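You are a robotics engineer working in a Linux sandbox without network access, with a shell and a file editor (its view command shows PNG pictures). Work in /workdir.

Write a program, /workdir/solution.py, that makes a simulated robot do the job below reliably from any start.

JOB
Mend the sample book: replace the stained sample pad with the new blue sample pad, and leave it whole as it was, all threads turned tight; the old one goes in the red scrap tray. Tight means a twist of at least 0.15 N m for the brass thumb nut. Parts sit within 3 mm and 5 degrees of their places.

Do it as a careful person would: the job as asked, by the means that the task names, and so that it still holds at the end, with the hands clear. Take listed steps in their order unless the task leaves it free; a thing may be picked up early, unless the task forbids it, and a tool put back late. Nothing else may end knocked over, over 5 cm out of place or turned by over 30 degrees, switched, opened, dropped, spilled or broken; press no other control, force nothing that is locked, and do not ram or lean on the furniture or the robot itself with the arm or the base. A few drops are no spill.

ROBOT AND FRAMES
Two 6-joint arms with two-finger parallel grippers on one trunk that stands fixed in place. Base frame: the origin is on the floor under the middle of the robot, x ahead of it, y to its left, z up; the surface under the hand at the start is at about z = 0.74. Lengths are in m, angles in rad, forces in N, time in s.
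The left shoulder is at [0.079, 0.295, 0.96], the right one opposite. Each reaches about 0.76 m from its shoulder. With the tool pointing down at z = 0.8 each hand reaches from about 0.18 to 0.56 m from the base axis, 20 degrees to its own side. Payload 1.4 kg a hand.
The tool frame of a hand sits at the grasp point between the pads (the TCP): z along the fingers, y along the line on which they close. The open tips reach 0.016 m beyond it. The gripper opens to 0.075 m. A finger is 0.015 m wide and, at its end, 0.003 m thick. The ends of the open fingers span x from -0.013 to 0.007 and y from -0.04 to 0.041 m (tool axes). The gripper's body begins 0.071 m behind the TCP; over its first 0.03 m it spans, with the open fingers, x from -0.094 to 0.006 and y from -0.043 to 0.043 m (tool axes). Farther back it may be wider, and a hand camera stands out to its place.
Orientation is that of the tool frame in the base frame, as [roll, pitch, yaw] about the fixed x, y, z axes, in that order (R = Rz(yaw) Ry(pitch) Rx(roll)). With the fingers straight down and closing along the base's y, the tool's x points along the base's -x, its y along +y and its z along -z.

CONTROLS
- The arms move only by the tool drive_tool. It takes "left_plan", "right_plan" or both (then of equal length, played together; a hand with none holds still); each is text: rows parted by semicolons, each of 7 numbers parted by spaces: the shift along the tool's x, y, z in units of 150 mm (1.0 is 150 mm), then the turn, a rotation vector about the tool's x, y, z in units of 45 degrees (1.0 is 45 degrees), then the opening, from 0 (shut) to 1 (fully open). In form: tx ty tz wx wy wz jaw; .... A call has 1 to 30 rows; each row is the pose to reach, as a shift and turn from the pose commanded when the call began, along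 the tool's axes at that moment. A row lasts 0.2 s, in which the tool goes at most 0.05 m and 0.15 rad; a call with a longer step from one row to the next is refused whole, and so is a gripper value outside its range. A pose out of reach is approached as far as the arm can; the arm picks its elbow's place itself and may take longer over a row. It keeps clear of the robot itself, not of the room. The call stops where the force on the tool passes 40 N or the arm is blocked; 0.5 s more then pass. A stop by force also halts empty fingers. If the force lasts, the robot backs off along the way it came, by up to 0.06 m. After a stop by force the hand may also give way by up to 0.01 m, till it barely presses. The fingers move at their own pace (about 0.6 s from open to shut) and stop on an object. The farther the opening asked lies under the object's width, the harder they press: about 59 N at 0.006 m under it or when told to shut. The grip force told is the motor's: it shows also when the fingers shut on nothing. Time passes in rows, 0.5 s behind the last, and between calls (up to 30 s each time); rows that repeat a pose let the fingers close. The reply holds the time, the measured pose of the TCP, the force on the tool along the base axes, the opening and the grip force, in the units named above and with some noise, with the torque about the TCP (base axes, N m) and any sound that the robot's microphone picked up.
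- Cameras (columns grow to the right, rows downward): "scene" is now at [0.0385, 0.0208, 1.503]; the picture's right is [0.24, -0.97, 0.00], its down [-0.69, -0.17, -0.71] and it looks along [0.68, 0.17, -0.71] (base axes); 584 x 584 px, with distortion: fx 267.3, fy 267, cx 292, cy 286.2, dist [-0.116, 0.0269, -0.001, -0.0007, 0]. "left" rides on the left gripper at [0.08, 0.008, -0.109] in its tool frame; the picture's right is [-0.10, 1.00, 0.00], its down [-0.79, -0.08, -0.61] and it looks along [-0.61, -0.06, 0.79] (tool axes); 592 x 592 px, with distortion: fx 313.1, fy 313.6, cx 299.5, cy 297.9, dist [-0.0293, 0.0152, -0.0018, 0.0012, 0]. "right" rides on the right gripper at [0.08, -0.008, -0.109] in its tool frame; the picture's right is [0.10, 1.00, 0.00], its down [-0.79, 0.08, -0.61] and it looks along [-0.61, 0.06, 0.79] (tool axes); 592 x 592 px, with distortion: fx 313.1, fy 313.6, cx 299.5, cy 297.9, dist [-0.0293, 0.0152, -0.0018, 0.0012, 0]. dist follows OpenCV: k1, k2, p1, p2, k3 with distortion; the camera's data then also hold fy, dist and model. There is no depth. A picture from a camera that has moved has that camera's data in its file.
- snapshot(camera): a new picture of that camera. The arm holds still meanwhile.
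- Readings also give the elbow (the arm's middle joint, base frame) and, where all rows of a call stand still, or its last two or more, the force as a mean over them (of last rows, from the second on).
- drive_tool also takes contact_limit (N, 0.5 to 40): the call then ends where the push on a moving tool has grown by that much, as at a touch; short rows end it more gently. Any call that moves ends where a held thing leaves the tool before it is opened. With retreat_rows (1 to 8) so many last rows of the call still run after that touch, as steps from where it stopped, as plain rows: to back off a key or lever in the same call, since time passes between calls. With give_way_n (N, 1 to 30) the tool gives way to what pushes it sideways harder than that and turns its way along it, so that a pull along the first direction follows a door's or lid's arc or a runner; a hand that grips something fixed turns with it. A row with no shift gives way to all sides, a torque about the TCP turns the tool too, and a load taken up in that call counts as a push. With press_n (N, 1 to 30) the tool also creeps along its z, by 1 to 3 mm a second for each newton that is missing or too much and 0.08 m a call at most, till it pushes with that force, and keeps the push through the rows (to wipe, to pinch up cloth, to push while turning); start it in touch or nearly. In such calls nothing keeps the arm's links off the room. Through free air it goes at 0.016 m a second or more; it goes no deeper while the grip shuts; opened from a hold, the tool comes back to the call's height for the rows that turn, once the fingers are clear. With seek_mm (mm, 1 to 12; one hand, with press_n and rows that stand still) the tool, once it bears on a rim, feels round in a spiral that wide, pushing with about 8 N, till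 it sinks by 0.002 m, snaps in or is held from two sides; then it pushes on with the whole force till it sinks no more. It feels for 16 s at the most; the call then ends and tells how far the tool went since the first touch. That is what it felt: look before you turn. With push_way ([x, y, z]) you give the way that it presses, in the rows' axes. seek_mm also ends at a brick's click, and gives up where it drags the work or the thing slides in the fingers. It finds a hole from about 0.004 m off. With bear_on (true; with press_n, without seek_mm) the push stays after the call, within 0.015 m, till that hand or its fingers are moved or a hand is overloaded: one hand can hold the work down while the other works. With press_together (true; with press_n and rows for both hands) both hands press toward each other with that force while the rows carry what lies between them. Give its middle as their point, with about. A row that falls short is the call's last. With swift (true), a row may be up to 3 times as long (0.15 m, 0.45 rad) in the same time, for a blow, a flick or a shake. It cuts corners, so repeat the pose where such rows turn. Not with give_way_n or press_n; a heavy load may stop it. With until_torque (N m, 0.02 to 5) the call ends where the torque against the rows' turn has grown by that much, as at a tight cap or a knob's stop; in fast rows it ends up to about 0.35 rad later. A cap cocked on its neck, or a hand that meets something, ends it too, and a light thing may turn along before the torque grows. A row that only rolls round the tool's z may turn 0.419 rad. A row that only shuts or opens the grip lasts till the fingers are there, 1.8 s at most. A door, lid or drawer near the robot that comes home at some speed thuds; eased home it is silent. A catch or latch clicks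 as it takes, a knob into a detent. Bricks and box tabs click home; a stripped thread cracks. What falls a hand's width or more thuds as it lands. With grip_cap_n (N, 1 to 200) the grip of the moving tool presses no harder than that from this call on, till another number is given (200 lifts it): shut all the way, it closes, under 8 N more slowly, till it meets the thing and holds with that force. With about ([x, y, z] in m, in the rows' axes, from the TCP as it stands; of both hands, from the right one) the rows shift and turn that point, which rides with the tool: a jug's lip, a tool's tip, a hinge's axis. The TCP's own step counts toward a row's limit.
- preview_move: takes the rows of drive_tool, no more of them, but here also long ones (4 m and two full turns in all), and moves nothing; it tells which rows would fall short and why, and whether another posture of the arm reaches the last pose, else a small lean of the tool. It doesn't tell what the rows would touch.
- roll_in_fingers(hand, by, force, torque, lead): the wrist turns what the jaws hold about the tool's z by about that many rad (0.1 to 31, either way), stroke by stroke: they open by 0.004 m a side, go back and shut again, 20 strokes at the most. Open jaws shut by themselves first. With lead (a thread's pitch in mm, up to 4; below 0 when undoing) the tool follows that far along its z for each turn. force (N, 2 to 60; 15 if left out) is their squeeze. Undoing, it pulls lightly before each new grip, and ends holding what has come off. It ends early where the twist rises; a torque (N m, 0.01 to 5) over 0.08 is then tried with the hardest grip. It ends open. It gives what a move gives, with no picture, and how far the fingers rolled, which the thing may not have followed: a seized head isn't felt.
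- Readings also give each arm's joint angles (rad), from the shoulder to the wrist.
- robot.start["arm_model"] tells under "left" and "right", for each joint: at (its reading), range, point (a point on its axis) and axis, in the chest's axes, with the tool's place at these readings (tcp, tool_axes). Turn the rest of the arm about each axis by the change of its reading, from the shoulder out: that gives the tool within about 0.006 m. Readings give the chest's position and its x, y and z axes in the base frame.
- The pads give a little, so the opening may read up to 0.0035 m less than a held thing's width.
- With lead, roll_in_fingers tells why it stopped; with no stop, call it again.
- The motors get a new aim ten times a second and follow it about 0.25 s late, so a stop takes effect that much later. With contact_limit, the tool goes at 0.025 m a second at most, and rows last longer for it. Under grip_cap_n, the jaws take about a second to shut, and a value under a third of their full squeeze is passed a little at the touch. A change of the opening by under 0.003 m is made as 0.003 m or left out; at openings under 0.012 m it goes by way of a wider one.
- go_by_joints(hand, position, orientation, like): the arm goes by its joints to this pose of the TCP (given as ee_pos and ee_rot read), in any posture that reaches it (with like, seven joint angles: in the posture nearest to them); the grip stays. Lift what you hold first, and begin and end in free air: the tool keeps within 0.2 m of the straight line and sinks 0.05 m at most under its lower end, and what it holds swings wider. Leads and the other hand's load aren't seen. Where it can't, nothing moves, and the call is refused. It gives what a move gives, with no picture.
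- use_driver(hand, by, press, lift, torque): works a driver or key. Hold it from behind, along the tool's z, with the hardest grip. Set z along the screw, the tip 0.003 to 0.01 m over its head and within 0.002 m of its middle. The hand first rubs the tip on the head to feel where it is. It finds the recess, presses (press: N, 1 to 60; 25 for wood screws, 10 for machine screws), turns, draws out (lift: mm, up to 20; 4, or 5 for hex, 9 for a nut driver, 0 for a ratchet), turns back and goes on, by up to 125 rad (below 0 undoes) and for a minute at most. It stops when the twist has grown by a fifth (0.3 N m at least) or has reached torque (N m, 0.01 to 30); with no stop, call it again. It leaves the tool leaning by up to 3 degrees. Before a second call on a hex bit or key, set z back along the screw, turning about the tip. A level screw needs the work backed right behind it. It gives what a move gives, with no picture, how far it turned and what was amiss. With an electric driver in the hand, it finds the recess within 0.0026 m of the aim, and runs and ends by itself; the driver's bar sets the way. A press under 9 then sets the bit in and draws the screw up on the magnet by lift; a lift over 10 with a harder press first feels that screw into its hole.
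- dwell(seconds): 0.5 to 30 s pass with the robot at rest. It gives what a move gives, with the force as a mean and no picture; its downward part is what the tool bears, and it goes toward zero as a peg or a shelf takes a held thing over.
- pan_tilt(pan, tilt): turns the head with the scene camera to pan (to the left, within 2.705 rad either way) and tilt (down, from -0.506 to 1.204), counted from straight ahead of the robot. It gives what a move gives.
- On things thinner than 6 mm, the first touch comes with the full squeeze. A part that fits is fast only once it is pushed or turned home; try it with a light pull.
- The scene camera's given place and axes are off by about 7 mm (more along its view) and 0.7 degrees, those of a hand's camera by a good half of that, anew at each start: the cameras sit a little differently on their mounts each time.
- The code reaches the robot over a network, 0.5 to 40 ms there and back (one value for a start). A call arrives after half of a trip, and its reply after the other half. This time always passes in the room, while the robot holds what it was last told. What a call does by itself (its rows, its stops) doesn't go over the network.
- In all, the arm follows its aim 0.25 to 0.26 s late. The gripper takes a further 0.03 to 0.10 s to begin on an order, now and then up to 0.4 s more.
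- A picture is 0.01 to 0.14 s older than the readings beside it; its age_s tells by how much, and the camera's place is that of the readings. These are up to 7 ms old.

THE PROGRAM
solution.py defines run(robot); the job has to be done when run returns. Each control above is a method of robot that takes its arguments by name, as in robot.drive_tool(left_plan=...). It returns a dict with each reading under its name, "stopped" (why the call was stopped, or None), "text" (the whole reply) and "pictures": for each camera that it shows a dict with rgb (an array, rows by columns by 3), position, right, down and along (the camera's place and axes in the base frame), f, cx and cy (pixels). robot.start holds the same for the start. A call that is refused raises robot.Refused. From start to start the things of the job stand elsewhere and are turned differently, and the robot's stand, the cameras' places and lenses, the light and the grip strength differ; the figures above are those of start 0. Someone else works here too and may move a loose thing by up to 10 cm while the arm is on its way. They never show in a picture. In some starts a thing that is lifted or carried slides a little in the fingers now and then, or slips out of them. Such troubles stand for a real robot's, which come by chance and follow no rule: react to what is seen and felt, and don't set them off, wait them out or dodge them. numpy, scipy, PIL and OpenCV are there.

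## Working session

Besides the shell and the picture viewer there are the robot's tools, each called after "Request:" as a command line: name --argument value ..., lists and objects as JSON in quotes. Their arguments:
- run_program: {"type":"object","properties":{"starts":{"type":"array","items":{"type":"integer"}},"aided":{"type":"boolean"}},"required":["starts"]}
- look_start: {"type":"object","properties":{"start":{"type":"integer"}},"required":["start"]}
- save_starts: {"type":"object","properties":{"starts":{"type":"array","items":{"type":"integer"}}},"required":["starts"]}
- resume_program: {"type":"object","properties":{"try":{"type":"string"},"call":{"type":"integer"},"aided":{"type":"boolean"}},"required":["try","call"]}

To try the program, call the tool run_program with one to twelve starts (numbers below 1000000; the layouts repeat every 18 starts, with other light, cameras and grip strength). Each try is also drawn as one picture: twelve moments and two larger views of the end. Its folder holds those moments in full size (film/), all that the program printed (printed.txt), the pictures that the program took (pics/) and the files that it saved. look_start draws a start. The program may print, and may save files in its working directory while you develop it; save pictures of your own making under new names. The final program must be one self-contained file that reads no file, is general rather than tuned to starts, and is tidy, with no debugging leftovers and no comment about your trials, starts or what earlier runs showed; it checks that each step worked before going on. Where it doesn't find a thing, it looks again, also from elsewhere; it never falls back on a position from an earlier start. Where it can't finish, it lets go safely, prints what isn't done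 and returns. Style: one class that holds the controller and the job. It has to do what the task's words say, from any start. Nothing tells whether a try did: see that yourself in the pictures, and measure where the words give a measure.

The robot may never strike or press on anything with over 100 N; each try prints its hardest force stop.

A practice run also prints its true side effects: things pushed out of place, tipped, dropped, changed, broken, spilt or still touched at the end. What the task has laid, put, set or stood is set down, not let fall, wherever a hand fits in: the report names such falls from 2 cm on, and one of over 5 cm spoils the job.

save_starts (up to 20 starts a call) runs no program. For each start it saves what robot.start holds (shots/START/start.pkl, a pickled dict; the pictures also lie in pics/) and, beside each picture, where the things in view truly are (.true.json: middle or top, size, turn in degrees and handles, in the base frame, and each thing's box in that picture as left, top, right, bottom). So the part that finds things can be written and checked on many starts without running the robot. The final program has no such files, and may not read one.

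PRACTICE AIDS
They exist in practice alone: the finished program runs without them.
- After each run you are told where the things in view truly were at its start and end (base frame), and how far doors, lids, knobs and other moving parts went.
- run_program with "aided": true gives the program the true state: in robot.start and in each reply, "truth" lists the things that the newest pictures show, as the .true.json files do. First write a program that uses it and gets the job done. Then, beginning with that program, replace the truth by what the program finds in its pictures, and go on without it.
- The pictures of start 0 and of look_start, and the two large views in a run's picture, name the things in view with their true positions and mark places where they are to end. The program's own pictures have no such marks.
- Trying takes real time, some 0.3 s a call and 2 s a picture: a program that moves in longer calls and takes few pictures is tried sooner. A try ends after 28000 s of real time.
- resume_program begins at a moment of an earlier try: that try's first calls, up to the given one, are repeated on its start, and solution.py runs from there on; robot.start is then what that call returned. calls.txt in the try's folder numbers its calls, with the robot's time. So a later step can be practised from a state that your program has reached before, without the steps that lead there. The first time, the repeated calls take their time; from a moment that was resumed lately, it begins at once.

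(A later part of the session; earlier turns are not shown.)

View /tmp/a.png

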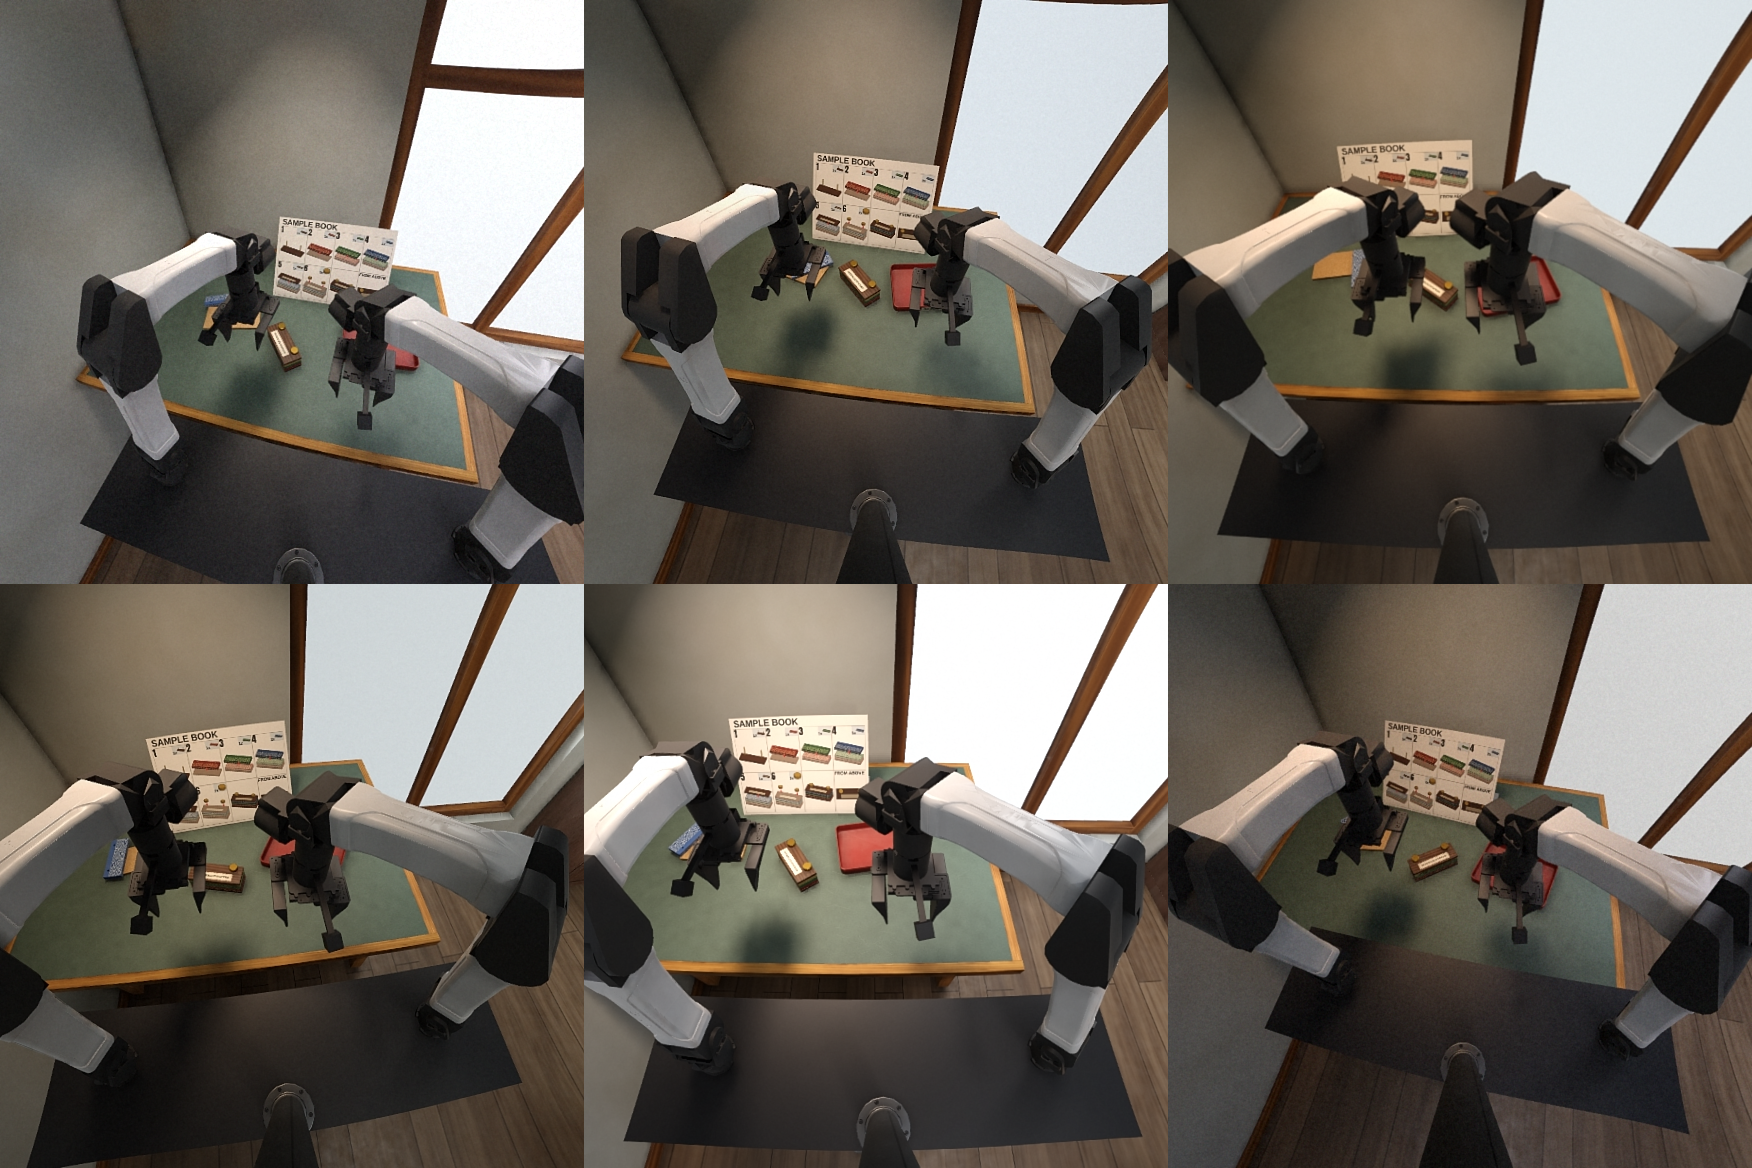

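View /tmp/b.png

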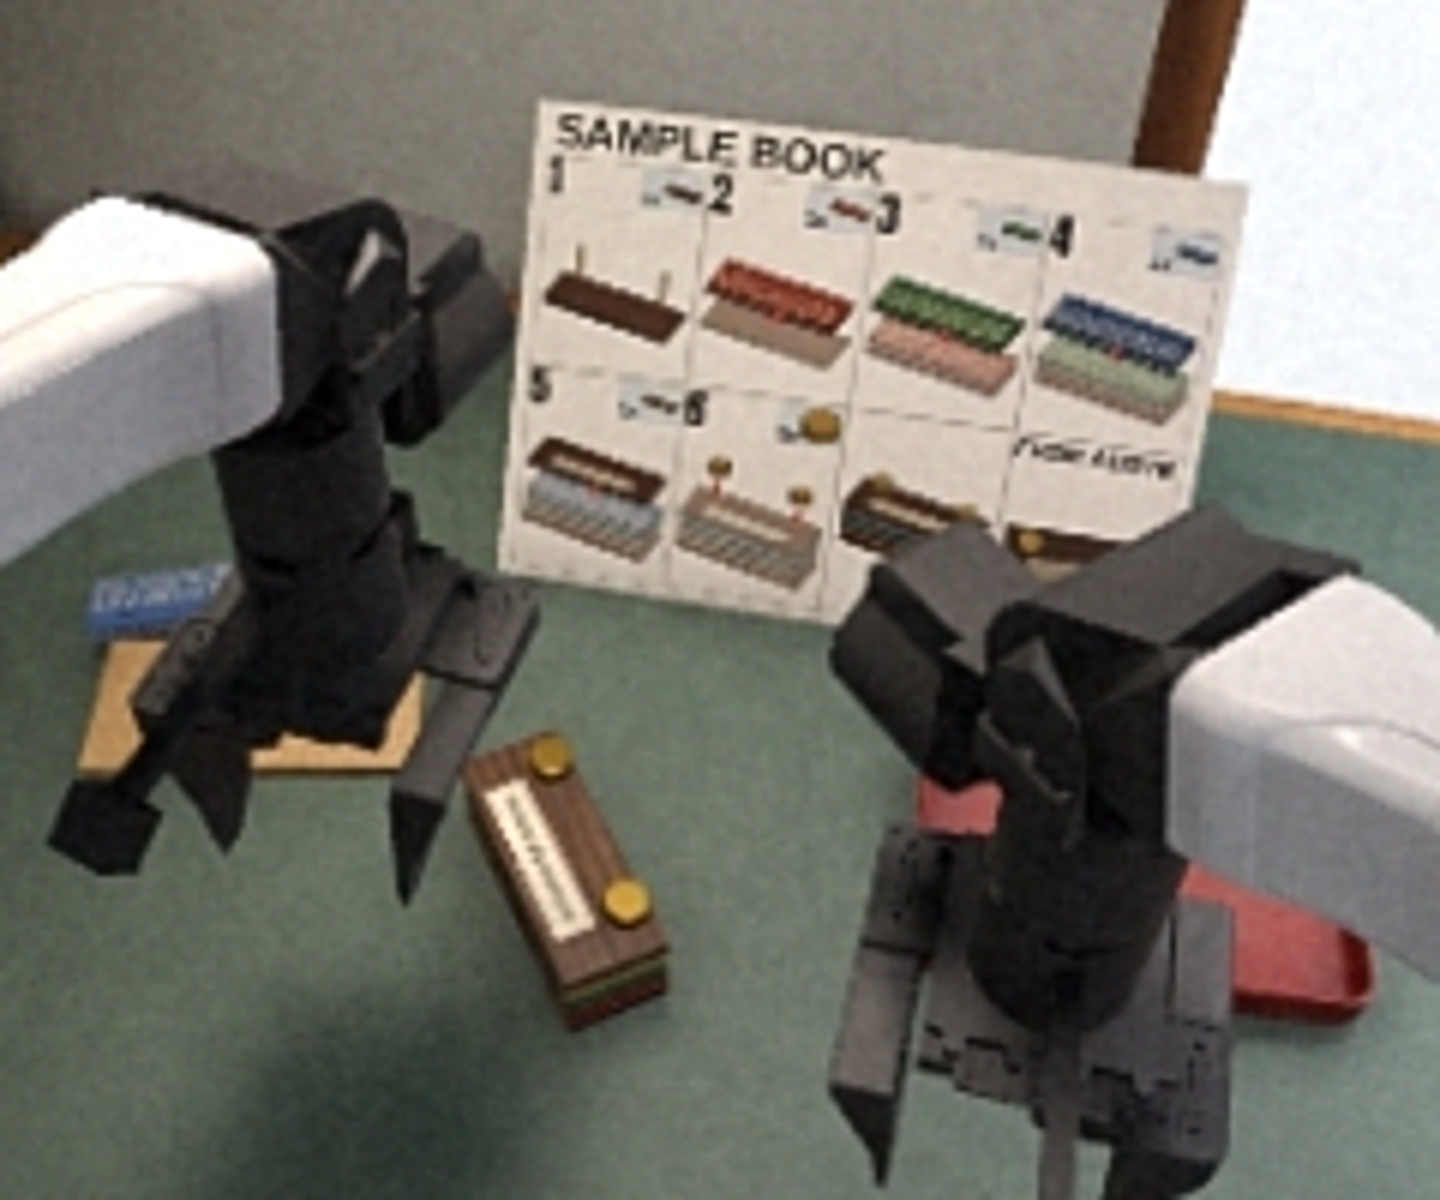

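Request:
save_starts --starts '[18,22,26,40]'

```text
shots/18: start.pkl, pics/000_scene.true.json, pics/000_right.true.json, pics/000_left.true.json
shots/22: start.pkl, pics/000_scene.true.json, pics/000_right.true.json, pics/000_left.true.json
shots/26: start.pkl, pics/000_scene.true.json, pics/000_right.true.json, pics/000_left.true.json
shots/40: start.pkl, pics/000_scene.true.json, pics/000_right.true.json, pics/000_left.true.json
```

```bash
cd /workdir; python3 -c "
import json,pickle,numpy as np
for s in list(range(18))+[18,22,26,40]:
    seen={}
    for c in ['scene','left','right']:
        for t in json.load(open(f'shots/{s}/pics/000_{c}.true.json'))['things']:
            seen[(t['name'],tuple(t.get('centre',t.get('top'))))]=t
    o=f'{s:2d} '
    for k,t in seen.items():
        if k[0] in ('sample book','blue sample pad','brass thumb nut','red scrap tray'):
            p=np.array(k[1][:2]); l=p-[.06,.3]; r=p-[.06,-.3]
            o+=f' | {k[0][:5]} L{np.hypot(*l):.3f}'+(f' R{np.hypot(*r):.3f}' if k[0][:4]!='blue' else '')
            if k[0][:4] in('blue','samp'): o+=f' az{np.degrees(np.arctan2(l[1],l[0])):.0f} yaw{t[\"yaw\"]:.0f}'
    print(o)
"
```

```text
 0  | sampl L0.435 R0.621 az-18 yaw-143 | blue  L0.589 az14 yaw113 | brass L0.477 R0.668 | brass L0.423 R0.569 | red s L0.665 R0.524
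 1  | sampl L0.517 R0.640 az-21 yaw-137 | blue  L0.543 az-1 yaw-55 | brass L0.555 R0.690 | brass L0.512 R0.590 | red s L0.649 R0.541
 2  | sampl L0.499 R0.600 az-25 yaw-127 | blue  L0.533 az3 yaw-169 | brass L0.528 R0.653 | brass L0.506 R0.556 | red s L0.654 R0.497
 3  | sampl L0.485 R0.630 az-20 yaw-104 | blue  L0.599 az15 yaw1 | brass L0.499 R0.680 | brass L0.509 R0.597 | red s L0.680 R0.549
 4  | sampl L0.496 R0.728 az-7 yaw-146 | blue  L0.680 az26 yaw151 | brass L0.544 R0.773 | brass L0.472 R0.676 | red s L0.643 R0.647
 5  | sampl L0.419 R0.644 az-14 yaw-52 | blue  L0.538 az23 yaw-130 | brass L0.392 R0.672 | brass L0.469 R0.651 | red s L0.560 R0.486
 6  | sampl L0.494 R0.644 az-19 yaw-105 | blue  L0.599 az13 yaw-6 | brass L0.510 R0.695 | brass L0.515 R0.610 | red s L0.698 R0.614
 7  | sampl L0.463 R0.619 az-20 yaw-82 | blue  L0.486 az3 yaw98 | brass L0.457 R0.663 | brass L0.502 R0.604 | red s L0.675 R0.489
 8  | sampl L0.494 R0.604 az-24 yaw-96 | blue  L0.599 az-5 yaw-91 | brass L0.497 R0.652 | brass L0.525 R0.580 | red s L0.725 R0.541
 9  | sampl L0.531 R0.647 az-21 yaw-125 | blue  L0.434 az-2 yaw-83 | brass L0.561 R0.699 | brass L0.537 R0.603 | red s L0.630 R0.463
10  | sampl L0.379 R0.605 az-18 yaw-100 | blue  L0.567 az22 yaw-109 | brass L0.392 R0.657 | brass L0.404 R0.569 | red s L0.559 R0.481
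11  | sampl L0.468 R0.710 az-8 yaw-43 | blue  L0.472 az11 yaw-29 | brass L0.438 R0.730 | brass L0.518 R0.726 | red s L0.555 R0.488
12  | sampl L0.466 R0.642 az-17 yaw-74 | blue  L0.542 az6 yaw-93 | brass L0.454 R0.682 | brass L0.508 R0.634 | red s L0.655 R0.525
13  | sampl L0.503 R0.611 az-23 yaw-124 | blue  L0.597 az11 yaw-173 | brass L0.530 R0.663 | brass L0.513 R0.567 | red s L0.710 R0.569
14  | sampl L0.510 R0.625 az-22 yaw-67 | blue  L0.579 az-2 yaw-135 | brass L0.488 R0.657 | brass L0.557 R0.627 | red s L0.690 R0.569
15  | sampl L0.442 R0.598 az-22 yaw-36 | blue  L0.501 az2 yaw143 | brass L0.399 R0.611 | brass L0.495 R0.622 | red s L0.617 R0.479
16  | sampl L0.488 R0.612 az-22 yaw-79 | blue  L0.610 az2 yaw41 | brass L0.476 R0.653 | brass L0.530 R0.602 | red s L0.709 R0.573
17  | sampl L0.411 R0.618 az-17 yaw-92 | blue  L0.448 az9 yaw69 | brass L0.415 R0.667 | brass L0.441 R0.589 | red s L0.636 R0.461
18  | sampl L0.435 R0.621 az-18 yaw-143 | blue  L0.589 az14 yaw113 | brass L0.477 R0.668 | brass L0.423 R0.569 | red s L0.665 R0.524
22  | sampl L0.496 R0.728 az-7 yaw-146 | blue  L0.681 az26 yaw151 | brass L0.544 R0.773 | brass L0.472 R0.675 | red s L0.644 R0.646
26  | sampl L0.493 R0.605 az-24 yaw-96 | blue  L0.599 az-5 yaw-91 | brass L0.496 R0.653 | brass L0.525 R0.580 | red s L0.725 R0.541
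40  | sampl L0.496 R0.728 az-7 yaw-146 | blue  L0.681 az26 yaw151 | brass L0.544 R0.773 | brass L0.472 R0.675 | red s L0.644 R0.646
```

```bash
mkdir -p /workdir/dev; cd /workdir; cat > dev/base0.py <<'EOF'
import numpy as np, cv2, pickle, time, os
from scipy.spatial.transform import Rotation as Rot
np.set_printoptions(precision=4, suppress=True, linewidth=200)
def down(yaw, pitch=0.0):
    return Rot.from_euler('z', yaw).as_matrix() @ Rot.from_euler('y', -pitch).as_matrix() @ np.diag([-1., 1, -1])
class B:
    def __init__(s, robot):
        s.r = robot; s.last = robot.start; s.jaw = {'left': s.last['left_opening']/0.075, 'right': s.last['right_opening']/0.075}; s.log=[]
    def pose(s, h):
        return np.array(s.last[h+'_ee_pos']), Rot.from_euler('xyz', s.last[h+'_ee_rot']).as_matrix()
    def show(s, h, tag=''):
        l = s.last
        print(tag, 't', l['time'], l[h+'_ee_pos'], l[h+'_ee_rot'], 'F', l[h+'_contact_force'], 'T', l[h+'_ft_torque'], 'o', l[h+'_opening'], l[h+'_grip_force'], 'q', l[h+'_joint angles'], l['stopped'])
    def rel(s, h, d, w=(0,0,0), jaw=None, step=0.03, hold=0, **kw):
        p, R = s.pose(h)
        d = R.T @ np.array(d, float); w = R.T @ np.array(w, float)
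        if jaw is not None: s.jaw[h] = jaw
        n = max(1, int(np.ceil(max(np.linalg.norm(d)/step, np.linalg.norm(w)/0.14))))
        rows = [list(d*min(i,n)/n/0.15)+list(w*min(i,n)/n/(np.pi/4))+[min(1,s.jaw[h])] for i in range(1, n+1+hold)]
        s.last = s.r.drive_tool(**{h+'_plan': '; '.join(' '.join(f'{v:.5f}' for v in r) for r in rows)}, **kw)
        return s.last
    def go(s, h, p, R, **kw):
        p0, R0 = s.pose(h)
        return s.rel(h, np.array(p)-p0, Rot.from_matrix(R@R0.T).as_rotvec(), **kw)
    def snap(s, c, name):
        s.last = s.r.snapshot(camera=c)
        pickle.dump(s.last, open(name+'.pkl', 'wb'))
        return s.last['pictures'][c]
EOF
cat dev/base0.py > solution.py; cat >> solution.py <<'EOF'
def run(robot):
    print(os.getcwd(), os.listdir('.'))
    b = B(robot)
    print(robot.start.get('truth'))
    b.go('right', [0.25,-0.35,0.95], down(0)); b.show('right'); print(b.last['text']); print(b.last.keys(), b.last['pictures'].keys())
    b.go('left', [0.2,0.55,0.95], down(0.5)); b.show('left')
    b.snap('scene','s0')
    c=np.array([0.473,0.164,0.792]); yaw=np.radians(37)
    for i,z in enumerate([0.15,0.08,0.04]):
        b.go('left', c+[0,0,z], down(yaw)); b.show('left')
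        b.go('left', c+[0,0,z], down(yaw)); b.show('left')
        b.go('left', c+[0,0,z], down(yaw)); b.show('left')
        b.snap('left',f'l{i}'); b.show('left')
    b.go('left', c+[0,0,.1], down(yaw)); b.show('left')
    b.go('left', [0.58,0.42,0.84], down(0.2,0.5)); b.show('left')
    b.snap('left','l3')
    print(b.last['text'])
    print(robot.preview_move(left_plan='0 0 0 0 0 0 1; -1 0 0 0 0 0 1; -2 0 0 0 0 0 1'))
EOF
```

```text
(no output)
```

Request:
run_program --starts '[0]' --aided true

```text
start 0: the program crashed; ended at 6 s after 3 calls; force stops 0; side effects: none; picture: runs/003_start0/film.png
truly, at the start (base frame, m): sample book middle [0.473, 0.164, 0.77], turned -143.0 degrees; red sample pad middle [0.473, 0.164, 0.754], turned -143.0 degrees; green sample pad middle [0.473, 0.164, 0.766], turned -143.0 degrees; blue sample pad middle [0.632, 0.442, 0.752], turned 113.0 degrees; front cover middle [0.473, 0.164, 0.788], turned -143.0 degrees; brass thumb nut middle [0.522, 0.182, 0.799], turned -143.0 degrees; brass thumb nut middle [0.443, 0.121, 0.799], turned -143.0 degrees; stained sample pad middle [0.473, 0.164, 0.778], turned -143.0 degrees; scrap tray top [0.559, -0.14, 0.744], turned -87.0 degrees; red scrap tray middle [0.559, -0.14, 0.755], turned -87.0 degrees; spare pad board middle [0.559, 0.378, 0.746], turned -76.0 degrees
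truly, at the end (base frame, m): sample book middle [0.473, 0.164, 0.77], turned -143.0 degrees; red sample pad middle [0.473, 0.164, 0.754], turned -143.0 degrees; green sample pad middle [0.473, 0.164, 0.766], turned -143.0 degrees; blue sample pad middle [0.632, 0.442, 0.752], turned 113.0 degrees; front cover middle [0.473, 0.164, 0.788], turned -143.0 degrees; brass thumb nut middle [0.522, 0.182, 0.799], turned -143.0 degrees; brass thumb nut middle [0.443, 0.121, 0.799], turned -143.0 degrees; stained sample pad middle [0.473, 0.164, 0.778], turned -143.0 degrees; scrap tray top [0.559, -0.14, 0.744], turned -87.0 degrees; red scrap tray middle [0.559, -0.14, 0.755], turned -87.0 degrees; spare pad board middle [0.559, 0.378, 0.746], turned -76.0 degrees
55], 'size': [0.24, 0.17, 0.03], 'yaw': -87.0, 'tilt': 0, 'foot_top_z': [0.74, 0.77]}, {'name': 'spare pad board', 'centre': [0.559, 0.378, 0.746], 'size': [0.2, 0.1, 0.012], 'yaw': -76.0, 'tilt': 0, 'foot_top_z': [0.74, 0.752]}]
 t 2.5 [0.2505, -0.3514, 0.951] [-3.128, -0.002, 3.14] F [1.1, 0.7, -0.3] T [-0.07, 0.04, -0.07] o 0.075 0.0 q [-0.208, -0.115, 0.0, 2.051, 1.206, 1.585, -0.206] None
time: 2.5
left_ee_pos: [0.3317, 0.2146, 0.9856]
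left_ee_rot: [-3.134, 0.002, 3.142]
left_contact_force: [0.5, 0.2, -0.4]
left_ft_torque: [-0.01, 0.0, -0.02]
left_opening: 0.075
left_grip_force: 0.1
left_joint angles: [0.26, 0.206, 0.0, 1.576, 1.356, 1.564, 0.262]
left_elbow: [0.1311, 0.2811, 1.2178]
right_ee_pos: [0.2505, -0.3514, 0.951]
right_ee_rot: [-3.128, -0.002, 3.14]
right_contact_force: [1.1, 0.7, -0.3]
right_ft_torque: [-0.07, 0.04, -0.07]
right_opening: 0.075
right_grip_force: 0.0
right_joint angles: [-0.208, -0.115, 0.0, 2.051, 1.206, 1.585, -0.206]
right_elbow: [0.05, -0.2978, 1.2219]
right joints allow a turn about the tool's z of: [2.443, -1.92]
chest position: [-0.0001, -0.0001, 0.9601]
chest axes: [[1.0, 0.0, 0.0], [0.0, 1.0, 0.0], [0.0, 0.0, 1.0]]
head pan, tilt: [0.243, 0.789]
dict_keys(['stopped', 'text', 'time', 'left_ee_pos', 'left_ee_rot', 'left_contact_force', 'left_ft_torque', 'left_opening', 'left_grip_force', 'left_joint angles', 'left_elbow', 'right_ee_pos', 'right_ee_rot', 'right_contact_force', 'right_ft_torque', 'right_opening', 'right_grip_force', 'right_joint angles', 'right_elbow', "right joints allow a turn about the tool's z of", 'chest position', 'chest axes', 'head pan, tilt', 'truth', 'pictures']) dict_keys([])
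 t 5.6 [0.1993, 0.5496, 0.9485] [3.138, -0.002, -2.639] F [-2.8, -4.4, -1.6] T [0.01, 0.01, 0.06] o 0.075 0.0 q [-0.988, 0.204, 0.0, 1.726, 1.213, 1.574, -0.485] None
Traceback (most recent call last):
  File "solution.py", line 38, in run
    b.go('left', c+[0,0,z], down(yaw)); b.show('left')
    ~~~~^^^^^^^^^^^^^^^^^^^^^^^^^^^^^^
  File "solution.py", line 23, in go
    p0, R0 = s.pose(h)
             ~~~~~~^^^
  File "solution.py", line 10, in pose
    return np.array(s.last[h+'_ee_pos']), Rot.from_euler('xyz', s.last[h+'_ee_rot']).as_matrix()
                    ~~~~~~^^^^^^^^^^^^^
KeyError: 'left_ee_pos'
```

```bash
cd /workdir; ls -R runs/003_start0; head -c 300 runs/003_start0/printed.txt; echo; cat runs/003_start0/calls.txt | cut -c1-200; python3 -c "
import pickle
d=pickle.load(open('runs/003_start0/s0.pkl','rb')); print(d.keys(), d['text'])"
python3 - <<'EOF'
import re
for f in ['dev/base0.py','solution.py']:
    s=open(f).read()
    s=s.replace("""        s.last = s.r.snapshot(camera=c)
        pickle.dump(s.last, open(name+'.pkl', 'wb'))
        return s.last['pictures'][c]""","""        r = s.r.snapshot(camera=c)
        pickle.dump({**s.last, **r}, open(name+'.pkl', 'wb'))
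        return r['pictures'][c]""").replace("    print(robot.start.get('truth'))\n","").replace("; print(b.last['text']); print(b.last.keys(), b.last['pictures'].keys())","").replace("    print(b.last['text'])\n","")
    open(f,'w').write(s)
EOF
```

```text
runs/003_start0:
calls.txt
film
film.png
pics
printed.txt
s0.pkl
solution.py

runs/003_start0/film:
00_0s.png
01_0s.png
02_6s.png
03_6s.png
04_6s.png
05_6s.png
06_6s.png
07_6s.png
08_6s.png
09_6s.png
10_6s.png
11_6s.png

runs/003_start0/pics:
000_left.json
000_left.png
000_right.json
000_right.png
000_scene.json
000_scene.png
004_scene.json
004_scene.png
/workdir/runs/003_start0 ['.link', 'solution.py', 'printed.txt', 'pics']
[{'name': 'sample book', 'centre': [0.473, 0.164, 0.77], 'size': [0.15, 0.058, 0.06], 'yaw': -143.0, 'tilt': 0, 'foot_top_z': [0.74, 0.8]}, {'name': 'red sample pad', 'centre': [0.473, 0.164, 0.754], 'size': [0.148, 0.056, 0.01
1 2.5 s drive_tool
2 5.6 s drive_tool
3 5.7 s snapshot
dict_keys(['stopped', 'text', 'taken', 'truth', 'pictures']) taken
```

Request:
run_program --starts '[0]' --aided true

```text
start 0: the program ran to its end; ended at 19 s after 19 calls; force stops 0; side effects: none; picture: runs/004_start0/film.png
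truly, at the start (base frame, m): sample book middle [0.473, 0.164, 0.77], turned -143.0 degrees; red sample pad middle [0.473, 0.164, 0.754], turned -143.0 degrees; green sample pad middle [0.473, 0.164, 0.766], turned -143.0 degrees; blue sample pad middle [0.632, 0.442, 0.752], turned 113.0 degrees; front cover middle [0.473, 0.164, 0.788], turned -143.0 degrees; brass thumb nut middle [0.522, 0.182, 0.799], turned -143.0 degrees; brass thumb nut middle [0.443, 0.121, 0.799], turned -143.0 degrees; stained sample pad middle [0.473, 0.164, 0.778], turned -143.0 degrees; scrap tray top [0.559, -0.14, 0.744], turned -87.0 degrees; red scrap tray middle [0.559, -0.14, 0.755], turned -87.0 degrees; spare pad board middle [0.559, 0.378, 0.746], turned -76.0 degrees
truly, at the end (base frame, m): sample book middle [0.473, 0.164, 0.77], turned -143.0 degrees; red sample pad middle [0.473, 0.164, 0.754], turned -143.0 degrees; green sample pad middle [0.473, 0.164, 0.766], turned -143.0 degrees; blue sample pad middle [0.632, 0.442, 0.752], turned 113.0 degrees; front cover middle [0.473, 0.164, 0.788], turned -143.0 degrees; brass thumb nut middle [0.522, 0.182, 0.799], turned -143.0 degrees; brass thumb nut middle [0.443, 0.121, 0.799], turned -143.0 degrees; stained sample pad middle [0.473, 0.164, 0.778], turned -143.0 degrees; scrap tray top [0.559, -0.14, 0.744], turned -87.0 degrees; spare pad board middle [0.559, 0.378, 0.746], turned -76.0 degrees; sample book leaflet middle [0.798, 0.057, 0.873], turned -90.0 degrees; red scrap tray middle [0.559, -0.14, 0.755], turned -87.0 degrees
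[0.237, 0.853, 0.0, 1.215, 1.077, 1.571, 0.883] None
 t 16.8 [0.4738, 0.1639, 0.8885] [3.136, -0.003, -2.499] F [-12.4, 3.1, -3.5] T [-0.03, -0.12, -0.03] o 0.075 0.0 q [0.239, 0.813, 0.0, 1.049, 1.286, 1.571, 0.883] None
 t 19.2 [0.5742, 0.4198, 0.8435] [-3.138, 0.506, -2.928] F [-8.8, -3.0, 0.0] T [0.02, 0.02, 0.07] o 0.075 0.1 q [-0.232, 0.792, 0.0, 1.302, 0.543, 1.559, -0.016] None
{'stopped': None, 'text': "left hand would fall short: row 2, 3 (row 2: the arm can't take that pose from this posture; short by 0.077 m and 0.0 rad; no clear posture reaches the last pose from here)", 'left hand would fall short': "row 2, 3 (row 2: the arm can't take that pose from this posture; short by 0.077 m and 0.0 rad; no clear posture reaches the last pose from here)", 'truth': [{'name': 'sample book', 'centre': [0.473, 0.164, 0.77], 'size': [0.15, 0.058, 0.06], 'yaw': -143.0, 'tilt': 0, 'foot_top_z': [0.74, 0.8]}, {'name': 'red sample pad', 'centre': [0.473, 0.164, 0.754], 'size': [0.148, 0.056, 0.012], 'yaw': -143.0, 'tilt': 0, 'foot_top_z': [0.748, 0.76]}, {'name': 'green sample pad', 'centre': [0.473, 0.164, 0.766], 'size': [0.148, 0.056, 0.012], 'yaw': -143.0, 'tilt': 0, 'foot_top_z': [0.76, 0.772]}, {'name': 'blue sample pad', 'centre': [0.632, 0.442, 0.752], 'size': [0.148, 0.056, 0.012], 'yaw': 113.0, 'tilt': 13, 'foot_top_z': [0.74, 0.764]}, {'name': 'front cover', 'centre': [0.473, 0.164, 0.788], 'size': [0.15, 0.058, 0.008], 'yaw': -143.0, 'tilt': 0, 'foot_top_z': [0.784, 0.792]}, {'name': 'brass thumb nut', 'centre': [0.522, 0.182, 0.799], 'size': [0.025, 0.025, 0.014], 'yaw': -143.0, 'tilt': 0, 'foot_top_z': [0.792, 0.806]}, {'name': 'brass thumb nut', 'centre': [0.443, 0.121, 0.799], 'size': [0.025, 0.025, 0.014], 'yaw': -143.0, 'tilt': 0, 'foot_top_z': [0.792, 0.806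]}, {'name': 'stained sample pad', 'centre': [0.473, 0.164, 0.778], 'size': [0.148, 0.056, 0.012], 'yaw': -143.0, 'tilt': 0, 'foot_top_z': [0.772, 0.784]}, {'name': 'scrap tray', 'top': [0.559, -0.14, 0.744], 'size': [0.234, 0.164], 'yaw': -87.0}, {'name': 'spare pad board', 'centre': [0.559, 0.378, 0.746], 'size': [0.2, 0.1, 0.012], 'yaw': -76.0, 'tilt': 0, 'foot_top_z': [0.74, 0.752]}, {'name': 'sample book leaflet', 'centre': [0.798, 0.057, 0.873], 'size': [0.42, 0.193, 0.265], 'yaw': -90.0, 'tilt': 0, 'foot_top_z': [0.74, 1.005]}, {'name': 'red scrap tray', 'centre': [0.559, -0.14, 0.755], 'size': [0.24, 0.17, 0.03], 'yaw': -87.0, 'tilt': 0, 'foot_top_z': [0.74, 0.77]}], 'pictures': {}}
```

```bash
cd /workdir; cut -c1-220 runs/004_start0/printed.txt; ls runs/004_start0/pics; cat > dev/mont.py <<'EOF'
import sys
from PIL import Image, ImageDraw
def mont(files,out='/tmp/a.png',cols=3,crop=None,scale=1):
    ims=[Image.open(f).convert('RGB') if isinstance(f,str) else Image.fromarray(f) for f in files]
    if crop: ims=[i.crop(crop) for i in ims]
    if scale!=1: ims=[i.resize((int(i.width*scale),int(i.height*scale)),Image.BICUBIC) for i in ims]
    w=max(i.width for i in ims);h=max(i.height for i in ims)
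    cols=min(cols,len(ims))
    W=Image.new('RGB',(w*cols,h*((len(ims)+cols-1)//cols)))
    for k,i in enumerate(ims):
        if isinstance(files[k],str): ImageDraw.Draw(i).text((3,3),files[k].replace('runs/','').replace('/pics',''),fill=(255,255,0))
        W.paste(i,(w*(k%cols),h*(k//cols)))
    W.save(out)
if __name__=='__main__':
    a=sys.argv[1:]; kw={}
    while '=' in a[0]:
        k,v=a.pop(0).split('='); kw[k]=v if k=='out' else eval(v)
    mont(a,**kw)
EOF
python3 dev/mont.py cols=2 scale=1.3 $(ls runs/004_start0/pics/*_left.png | tail -4)
```

```text
/workdir/runs/004_start0 ['.link', 'solution.py', 'printed.txt', 'pics']
 t 2.5 [0.2505, -0.3514, 0.951] [-3.128, -0.002, 3.14] F [1.1, 0.7, -0.3] T [-0.07, 0.04, -0.07] o 0.075 0.0 q [-0.208, -0.115, 0.0, 2.051, 1.206, 1.585, -0.206] None
 t 5.6 [0.1993, 0.5496, 0.9485] [3.138, -0.002, -2.639] F [-2.8, -4.4, -1.6] T [0.01, 0.01, 0.06] o 0.075 0.0 q [-0.988, 0.204, 0.0, 1.726, 1.213, 1.574, -0.485] None
 t 9.4 [0.4727, 0.162, 0.946] [-3.13, 0.0, -2.497] F [-12.8, 4.2, -5.5] T [-0.1, -0.08, -0.14] o 0.075 0.0 q [0.241, 0.81, 0.0, 0.826, 1.499, 1.562, 0.885] None
 t 10.1 [0.4731, 0.1637, 0.9419] [-3.14, 0.0, -2.499] F [0.1, -0.3, 0.3] T [-0.02, -0.04, 0.02] o 0.075 0.1 q [0.241, 0.819, 0.0, 0.826, 1.497, 1.571, 0.883] None
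 t 10.8 [0.473, 0.1635, 0.9419] [-3.14, 0.0, -2.499] F [-2.3, 0.6, -0.4] T [-0.05, 0.01, 0.01] o 0.075 0.0 q [0.241, 0.819, 0.0, 0.826, 1.497, 1.571, 0.883] None
 t 10.8 [0.473, 0.1635, 0.9419] [-3.14, 0.0, -2.499] F [-2.3, 0.6, -0.4] T [-0.05, 0.01, 0.01] o 0.075 0.0 q [0.241, 0.819, 0.0, 0.826, 1.497, 1.571, 0.883] None
 t 11.9 [0.4704, 0.1649, 0.8717] [3.131, -0.009, -2.492] F [-4.2, 0.9, 0.0] T [-0.02, 0.08, -0.01] o 0.075 0.0 q [0.239, 0.81, 0.0, 1.121, 1.223, 1.571, 0.888] None
 t 12.6 [0.4735, 0.1652, 0.8728] [3.138, 0.003, -2.492] F [12.0, -3.1, 1.2] T [-0.07, 0.16, 0.04] o 0.075 0.0 q [0.239, 0.808, 0.0, 1.117, 1.216, 1.576, 0.887] None
 t 13.3 [0.4742, 0.1648, 0.8709] [-3.138, 0.005, -2.496] F [8.1, -2.9, 0.0] T [0.09, 0.08, 0.0] o 0.075 0.1 q [0.237, 0.808, 0.0, 1.126, 1.203, 1.573, 0.883] None
 t 13.3 [0.4742, 0.1648, 0.8709] [-3.138, 0.005, -2.496] F [8.1, -2.9, 0.0] T [0.09, 0.08, 0.0] o 0.075 0.1 q [0.237, 0.808, 0.0, 1.126, 1.203, 1.573, 0.883] None
 t 14.2 [0.4725, 0.1628, 0.8374] [-3.135, 0.009, -2.499] F [-9.0, 2.8, 0.9] T [0.03, 0.03, -0.07] o 0.075 0.0 q [0.243, 0.826, 0.0, 1.229, 1.077, 1.574, 0.885] None
 t 14.9 [0.4721, 0.1643, 0.8291] [3.131, -0.005, -2.498] F [-11.7, 2.4, -0.1] T [-0.01, -0.05, 0.01] o 0.075 0.0 q [0.241, 0.853, 0.0, 1.215, 1.084, 1.574, 0.885] None
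 t 15.6 [0.4742, 0.1654, 0.8291] [3.14, -0.002, -2.496] F [-5.0, 0.6, -0.8] T [0.0, 0.01, 0.05] o 0.075 0.0 q [0.237, 0.853, 0.0, 1.215, 1.077, 1.571, 0.883] None
 t 15.6 [0.4742, 0.1654, 0.8291] [3.14, -0.002, -2.496] F [-5.0, 0.6, -0.8] T [0.0, 0.01, 0.05] o 0.075 0.0 q [0.237, 0.853, 0.0, 1.215, 1.077, 1.571, 0.883] None
 t 16.8 [0.4738, 0.1639, 0.8885] [3.136, -0.003, -2.499] F [-12.4, 3.1, -3.5] T [-0.03, -0.12, -0.03] o 0.075 0.0 q [0.239, 0.813, 0.0, 1.049, 1.286, 1.571, 0.883] None
 t 19.2 [0.5742, 0.4198, 0.8435] [-3.138, 0.506, -2.928] F [-8.8, -3.0, 0.0] T [0.02, 0.02, 0.07] o 0.075 0.1 q [-0.232, 0.792, 0.0, 1.302, 0.543, 1.559, -0.016] None
{'stopped': None, 'text': "left hand would fall short: row 2, 3 (row 2: the arm can't take that pose from this posture; short by 0.077 m and 0.0 rad; no clear posture reaches the last pose from here)", 'left hand would f
000_left.json
000_left.png
000_right.json
000_right.png
000_scene.json
000_scene.png
004_scene.json
004_scene.png
009_left.json
009_left.png
013_left.json
013_left.png
017_left.json
017_left.png
021_left.json
021_left.png
```

View /tmp/a.png

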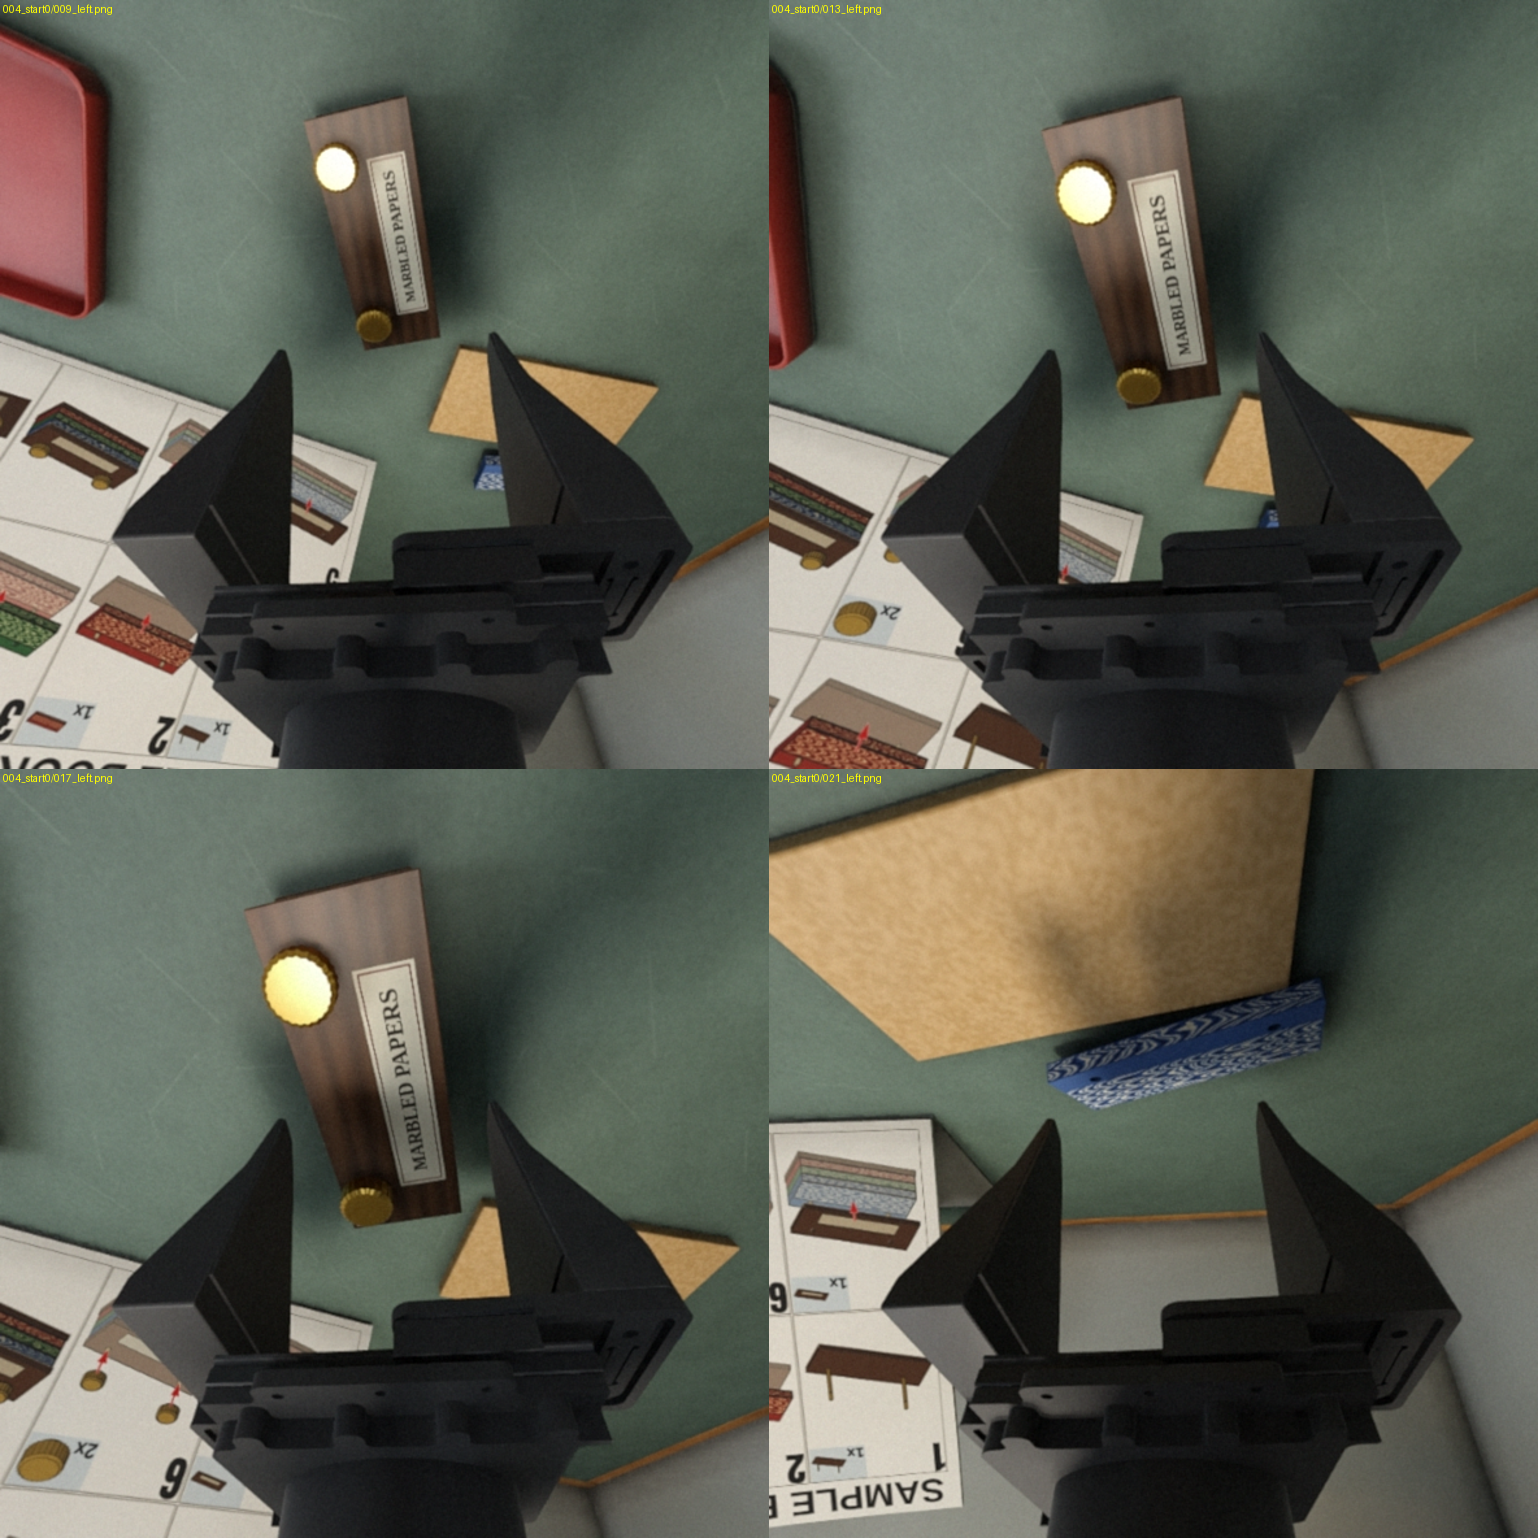

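```bash
cd /workdir; cat > dev/t1.py <<'EOF'
import pickle,numpy as np,cv2,sys
sys.path.insert(0,'dev')
from mont import mont
from scipy.spatial.transform import Rotation as Rot
np.set_printoptions(precision=4,suppress=True)
def proj(pic,P):
    R=np.array([pic['right'],pic['down'],pic['along']]);K=np.array([[pic['f'],0,pic['cx']],[0,pic['fy'],pic['cy']],[0,0,1]])
    return cv2.projectPoints((np.array(P,float)-pic['position'])@R.T,np.zeros(3),np.zeros(3),K,np.array(pic['dist']))[0][:,0]
ims=[]
for n in ['s0','l2']:
    d=pickle.load(open(f'runs/004_start0/{n}.pkl','rb'))
    pic=list(d['pictures'].values())[0]; S=4 if n=='s0' else 2
    im=cv2.resize(pic['rgb'],None,fx=S,fy=S,interpolation=cv2.INTER_CUBIC)
    for t in d['truth']:
        if t['name'] in('front cover','blue sample pad','red scrap tray','spare pad board'):
            P=np.array([[1,1,1],[1,-1,1],[-1,-1,1],[-1,1,1]])*np.array(t['size'])/2
            P=P@Rot.from_euler('z',t['yaw'],degrees=True).as_matrix().T+t['centre']
            cv2.polylines(im,[((proj(pic,P)+.5)*S).astype(np.int32)],True,(255,0,255),1)
    if n!='s0':
        p=np.array(d['left_ee_pos']);R=Rot.from_euler('xyz',d['left_ee_rot']).as_matrix()
        print(R.T@(pic['position']-p), np.array([pic['right'],pic['down'],pic['along']])@R)
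        for u in proj(pic,np.array([[0,.0375,.016],[0,-.0375,.016],[0,.0375,0],[0,-.0375,0],[0,0,0]])@R.T+p): cv2.circle(im,tuple(((u+.5)*S).astype(int)),2,(0,255,0),-1)
        im=im[100:900,300:900]
    else: im=im[800:1600,700:1800]
    ims.append(im)
cv2.imwrite('/tmp/a.png',np.hstack(ims)[...,::-1])
EOF
python3 dev/t1.py
```

```text
[ 0.081   0.0069 -0.1095] [[-0.0958  0.9954  0.0001]
 [-0.7871 -0.0757 -0.6122]
 [-0.6094 -0.0588  0.7907]]
```

View /tmp/a.png

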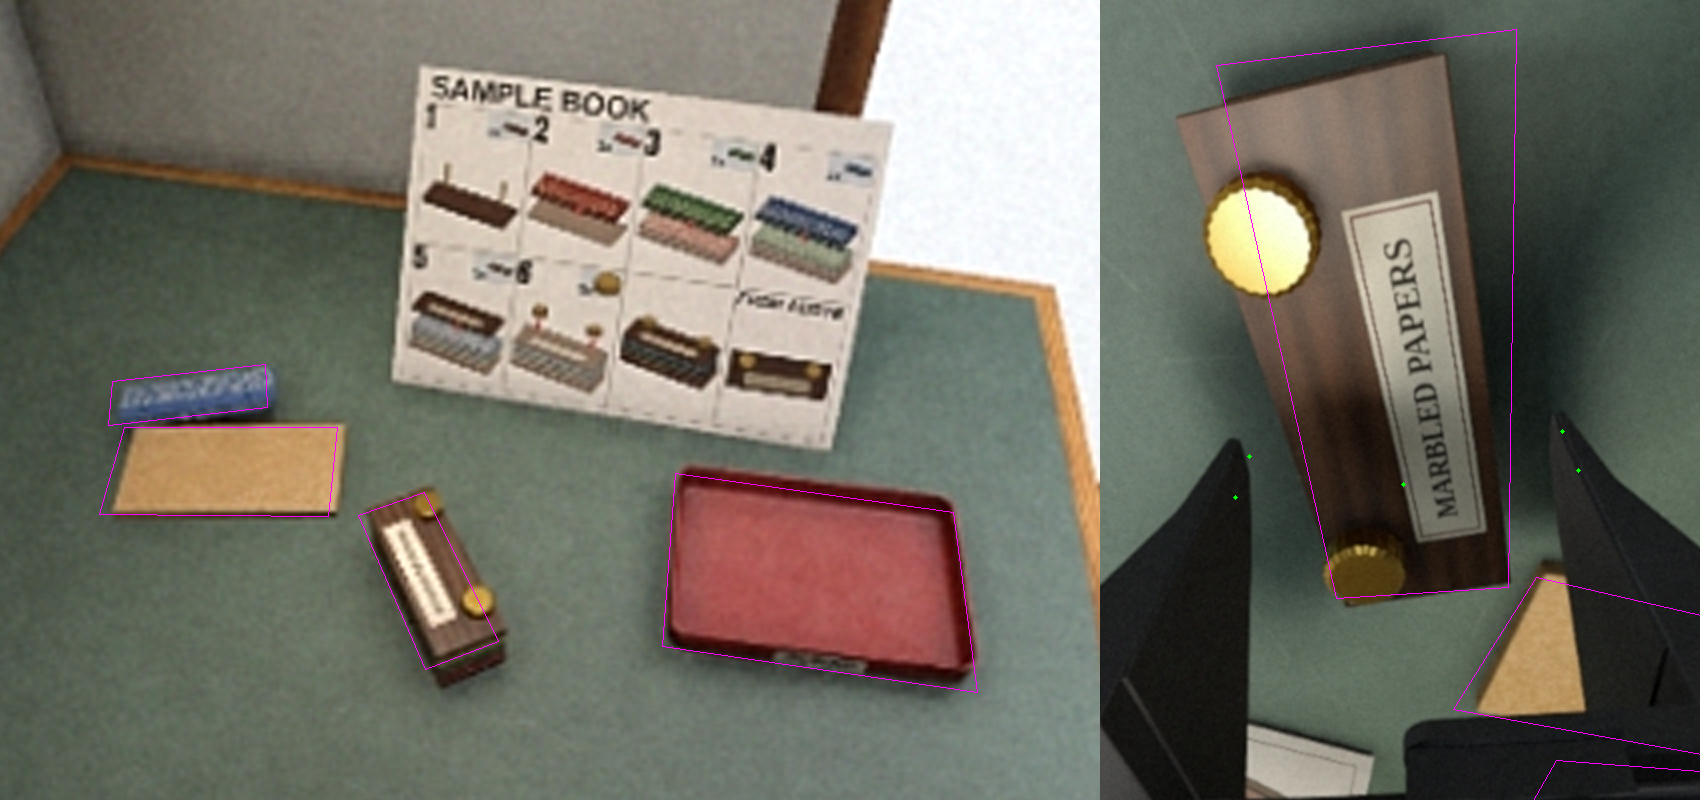

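```bash
cd /workdir; cat dev/base0.py > solution.py; cat >> solution.py <<'EOF'
def extra(r):
    print({k:v for k,v in r.items() if not k.startswith(('left_','right_','chest','head')) and k not in('text','pictures','truth')})
    for t in r.get('truth',[]):
        if t['name'] in('sample book','brass thumb nut'): print('   ',t['name'],t['centre'],t['yaw'],t['tilt'])
def run(robot):
    b = B(robot)
    b.go('right', [0.25,-0.35,0.95], down(0))
    c=np.array([0.443,0.121,0.811]); yaw=np.radians(-20)
    b.go('left', c+[0,0,.03], down(yaw),jaw=.6)
    b.go('left', c+[0,0,.03], down(yaw))
    b.go('left', c, down(yaw),step=.01); b.show('left')
    b.go('left', c, down(yaw)); b.show('left')
    b.snap('left','l0')
    b.rel('left',[0,0,0],jaw=0,grip_cap_n=20); b.show('left')
    b.snap('left','l1')
    for i in range(4):
        b.last=robot.roll_in_fingers(hand='left',by=-2 if i==0 else -12,force=40,lead=-1); b.show('left'); extra(b.last)
        extra(robot.snapshot(camera='left'))
    b.rel('left',[0,0,0.03]); b.show('left')
    extra(robot.snapshot(camera='left'))
EOF
```

```text
(no output)
```

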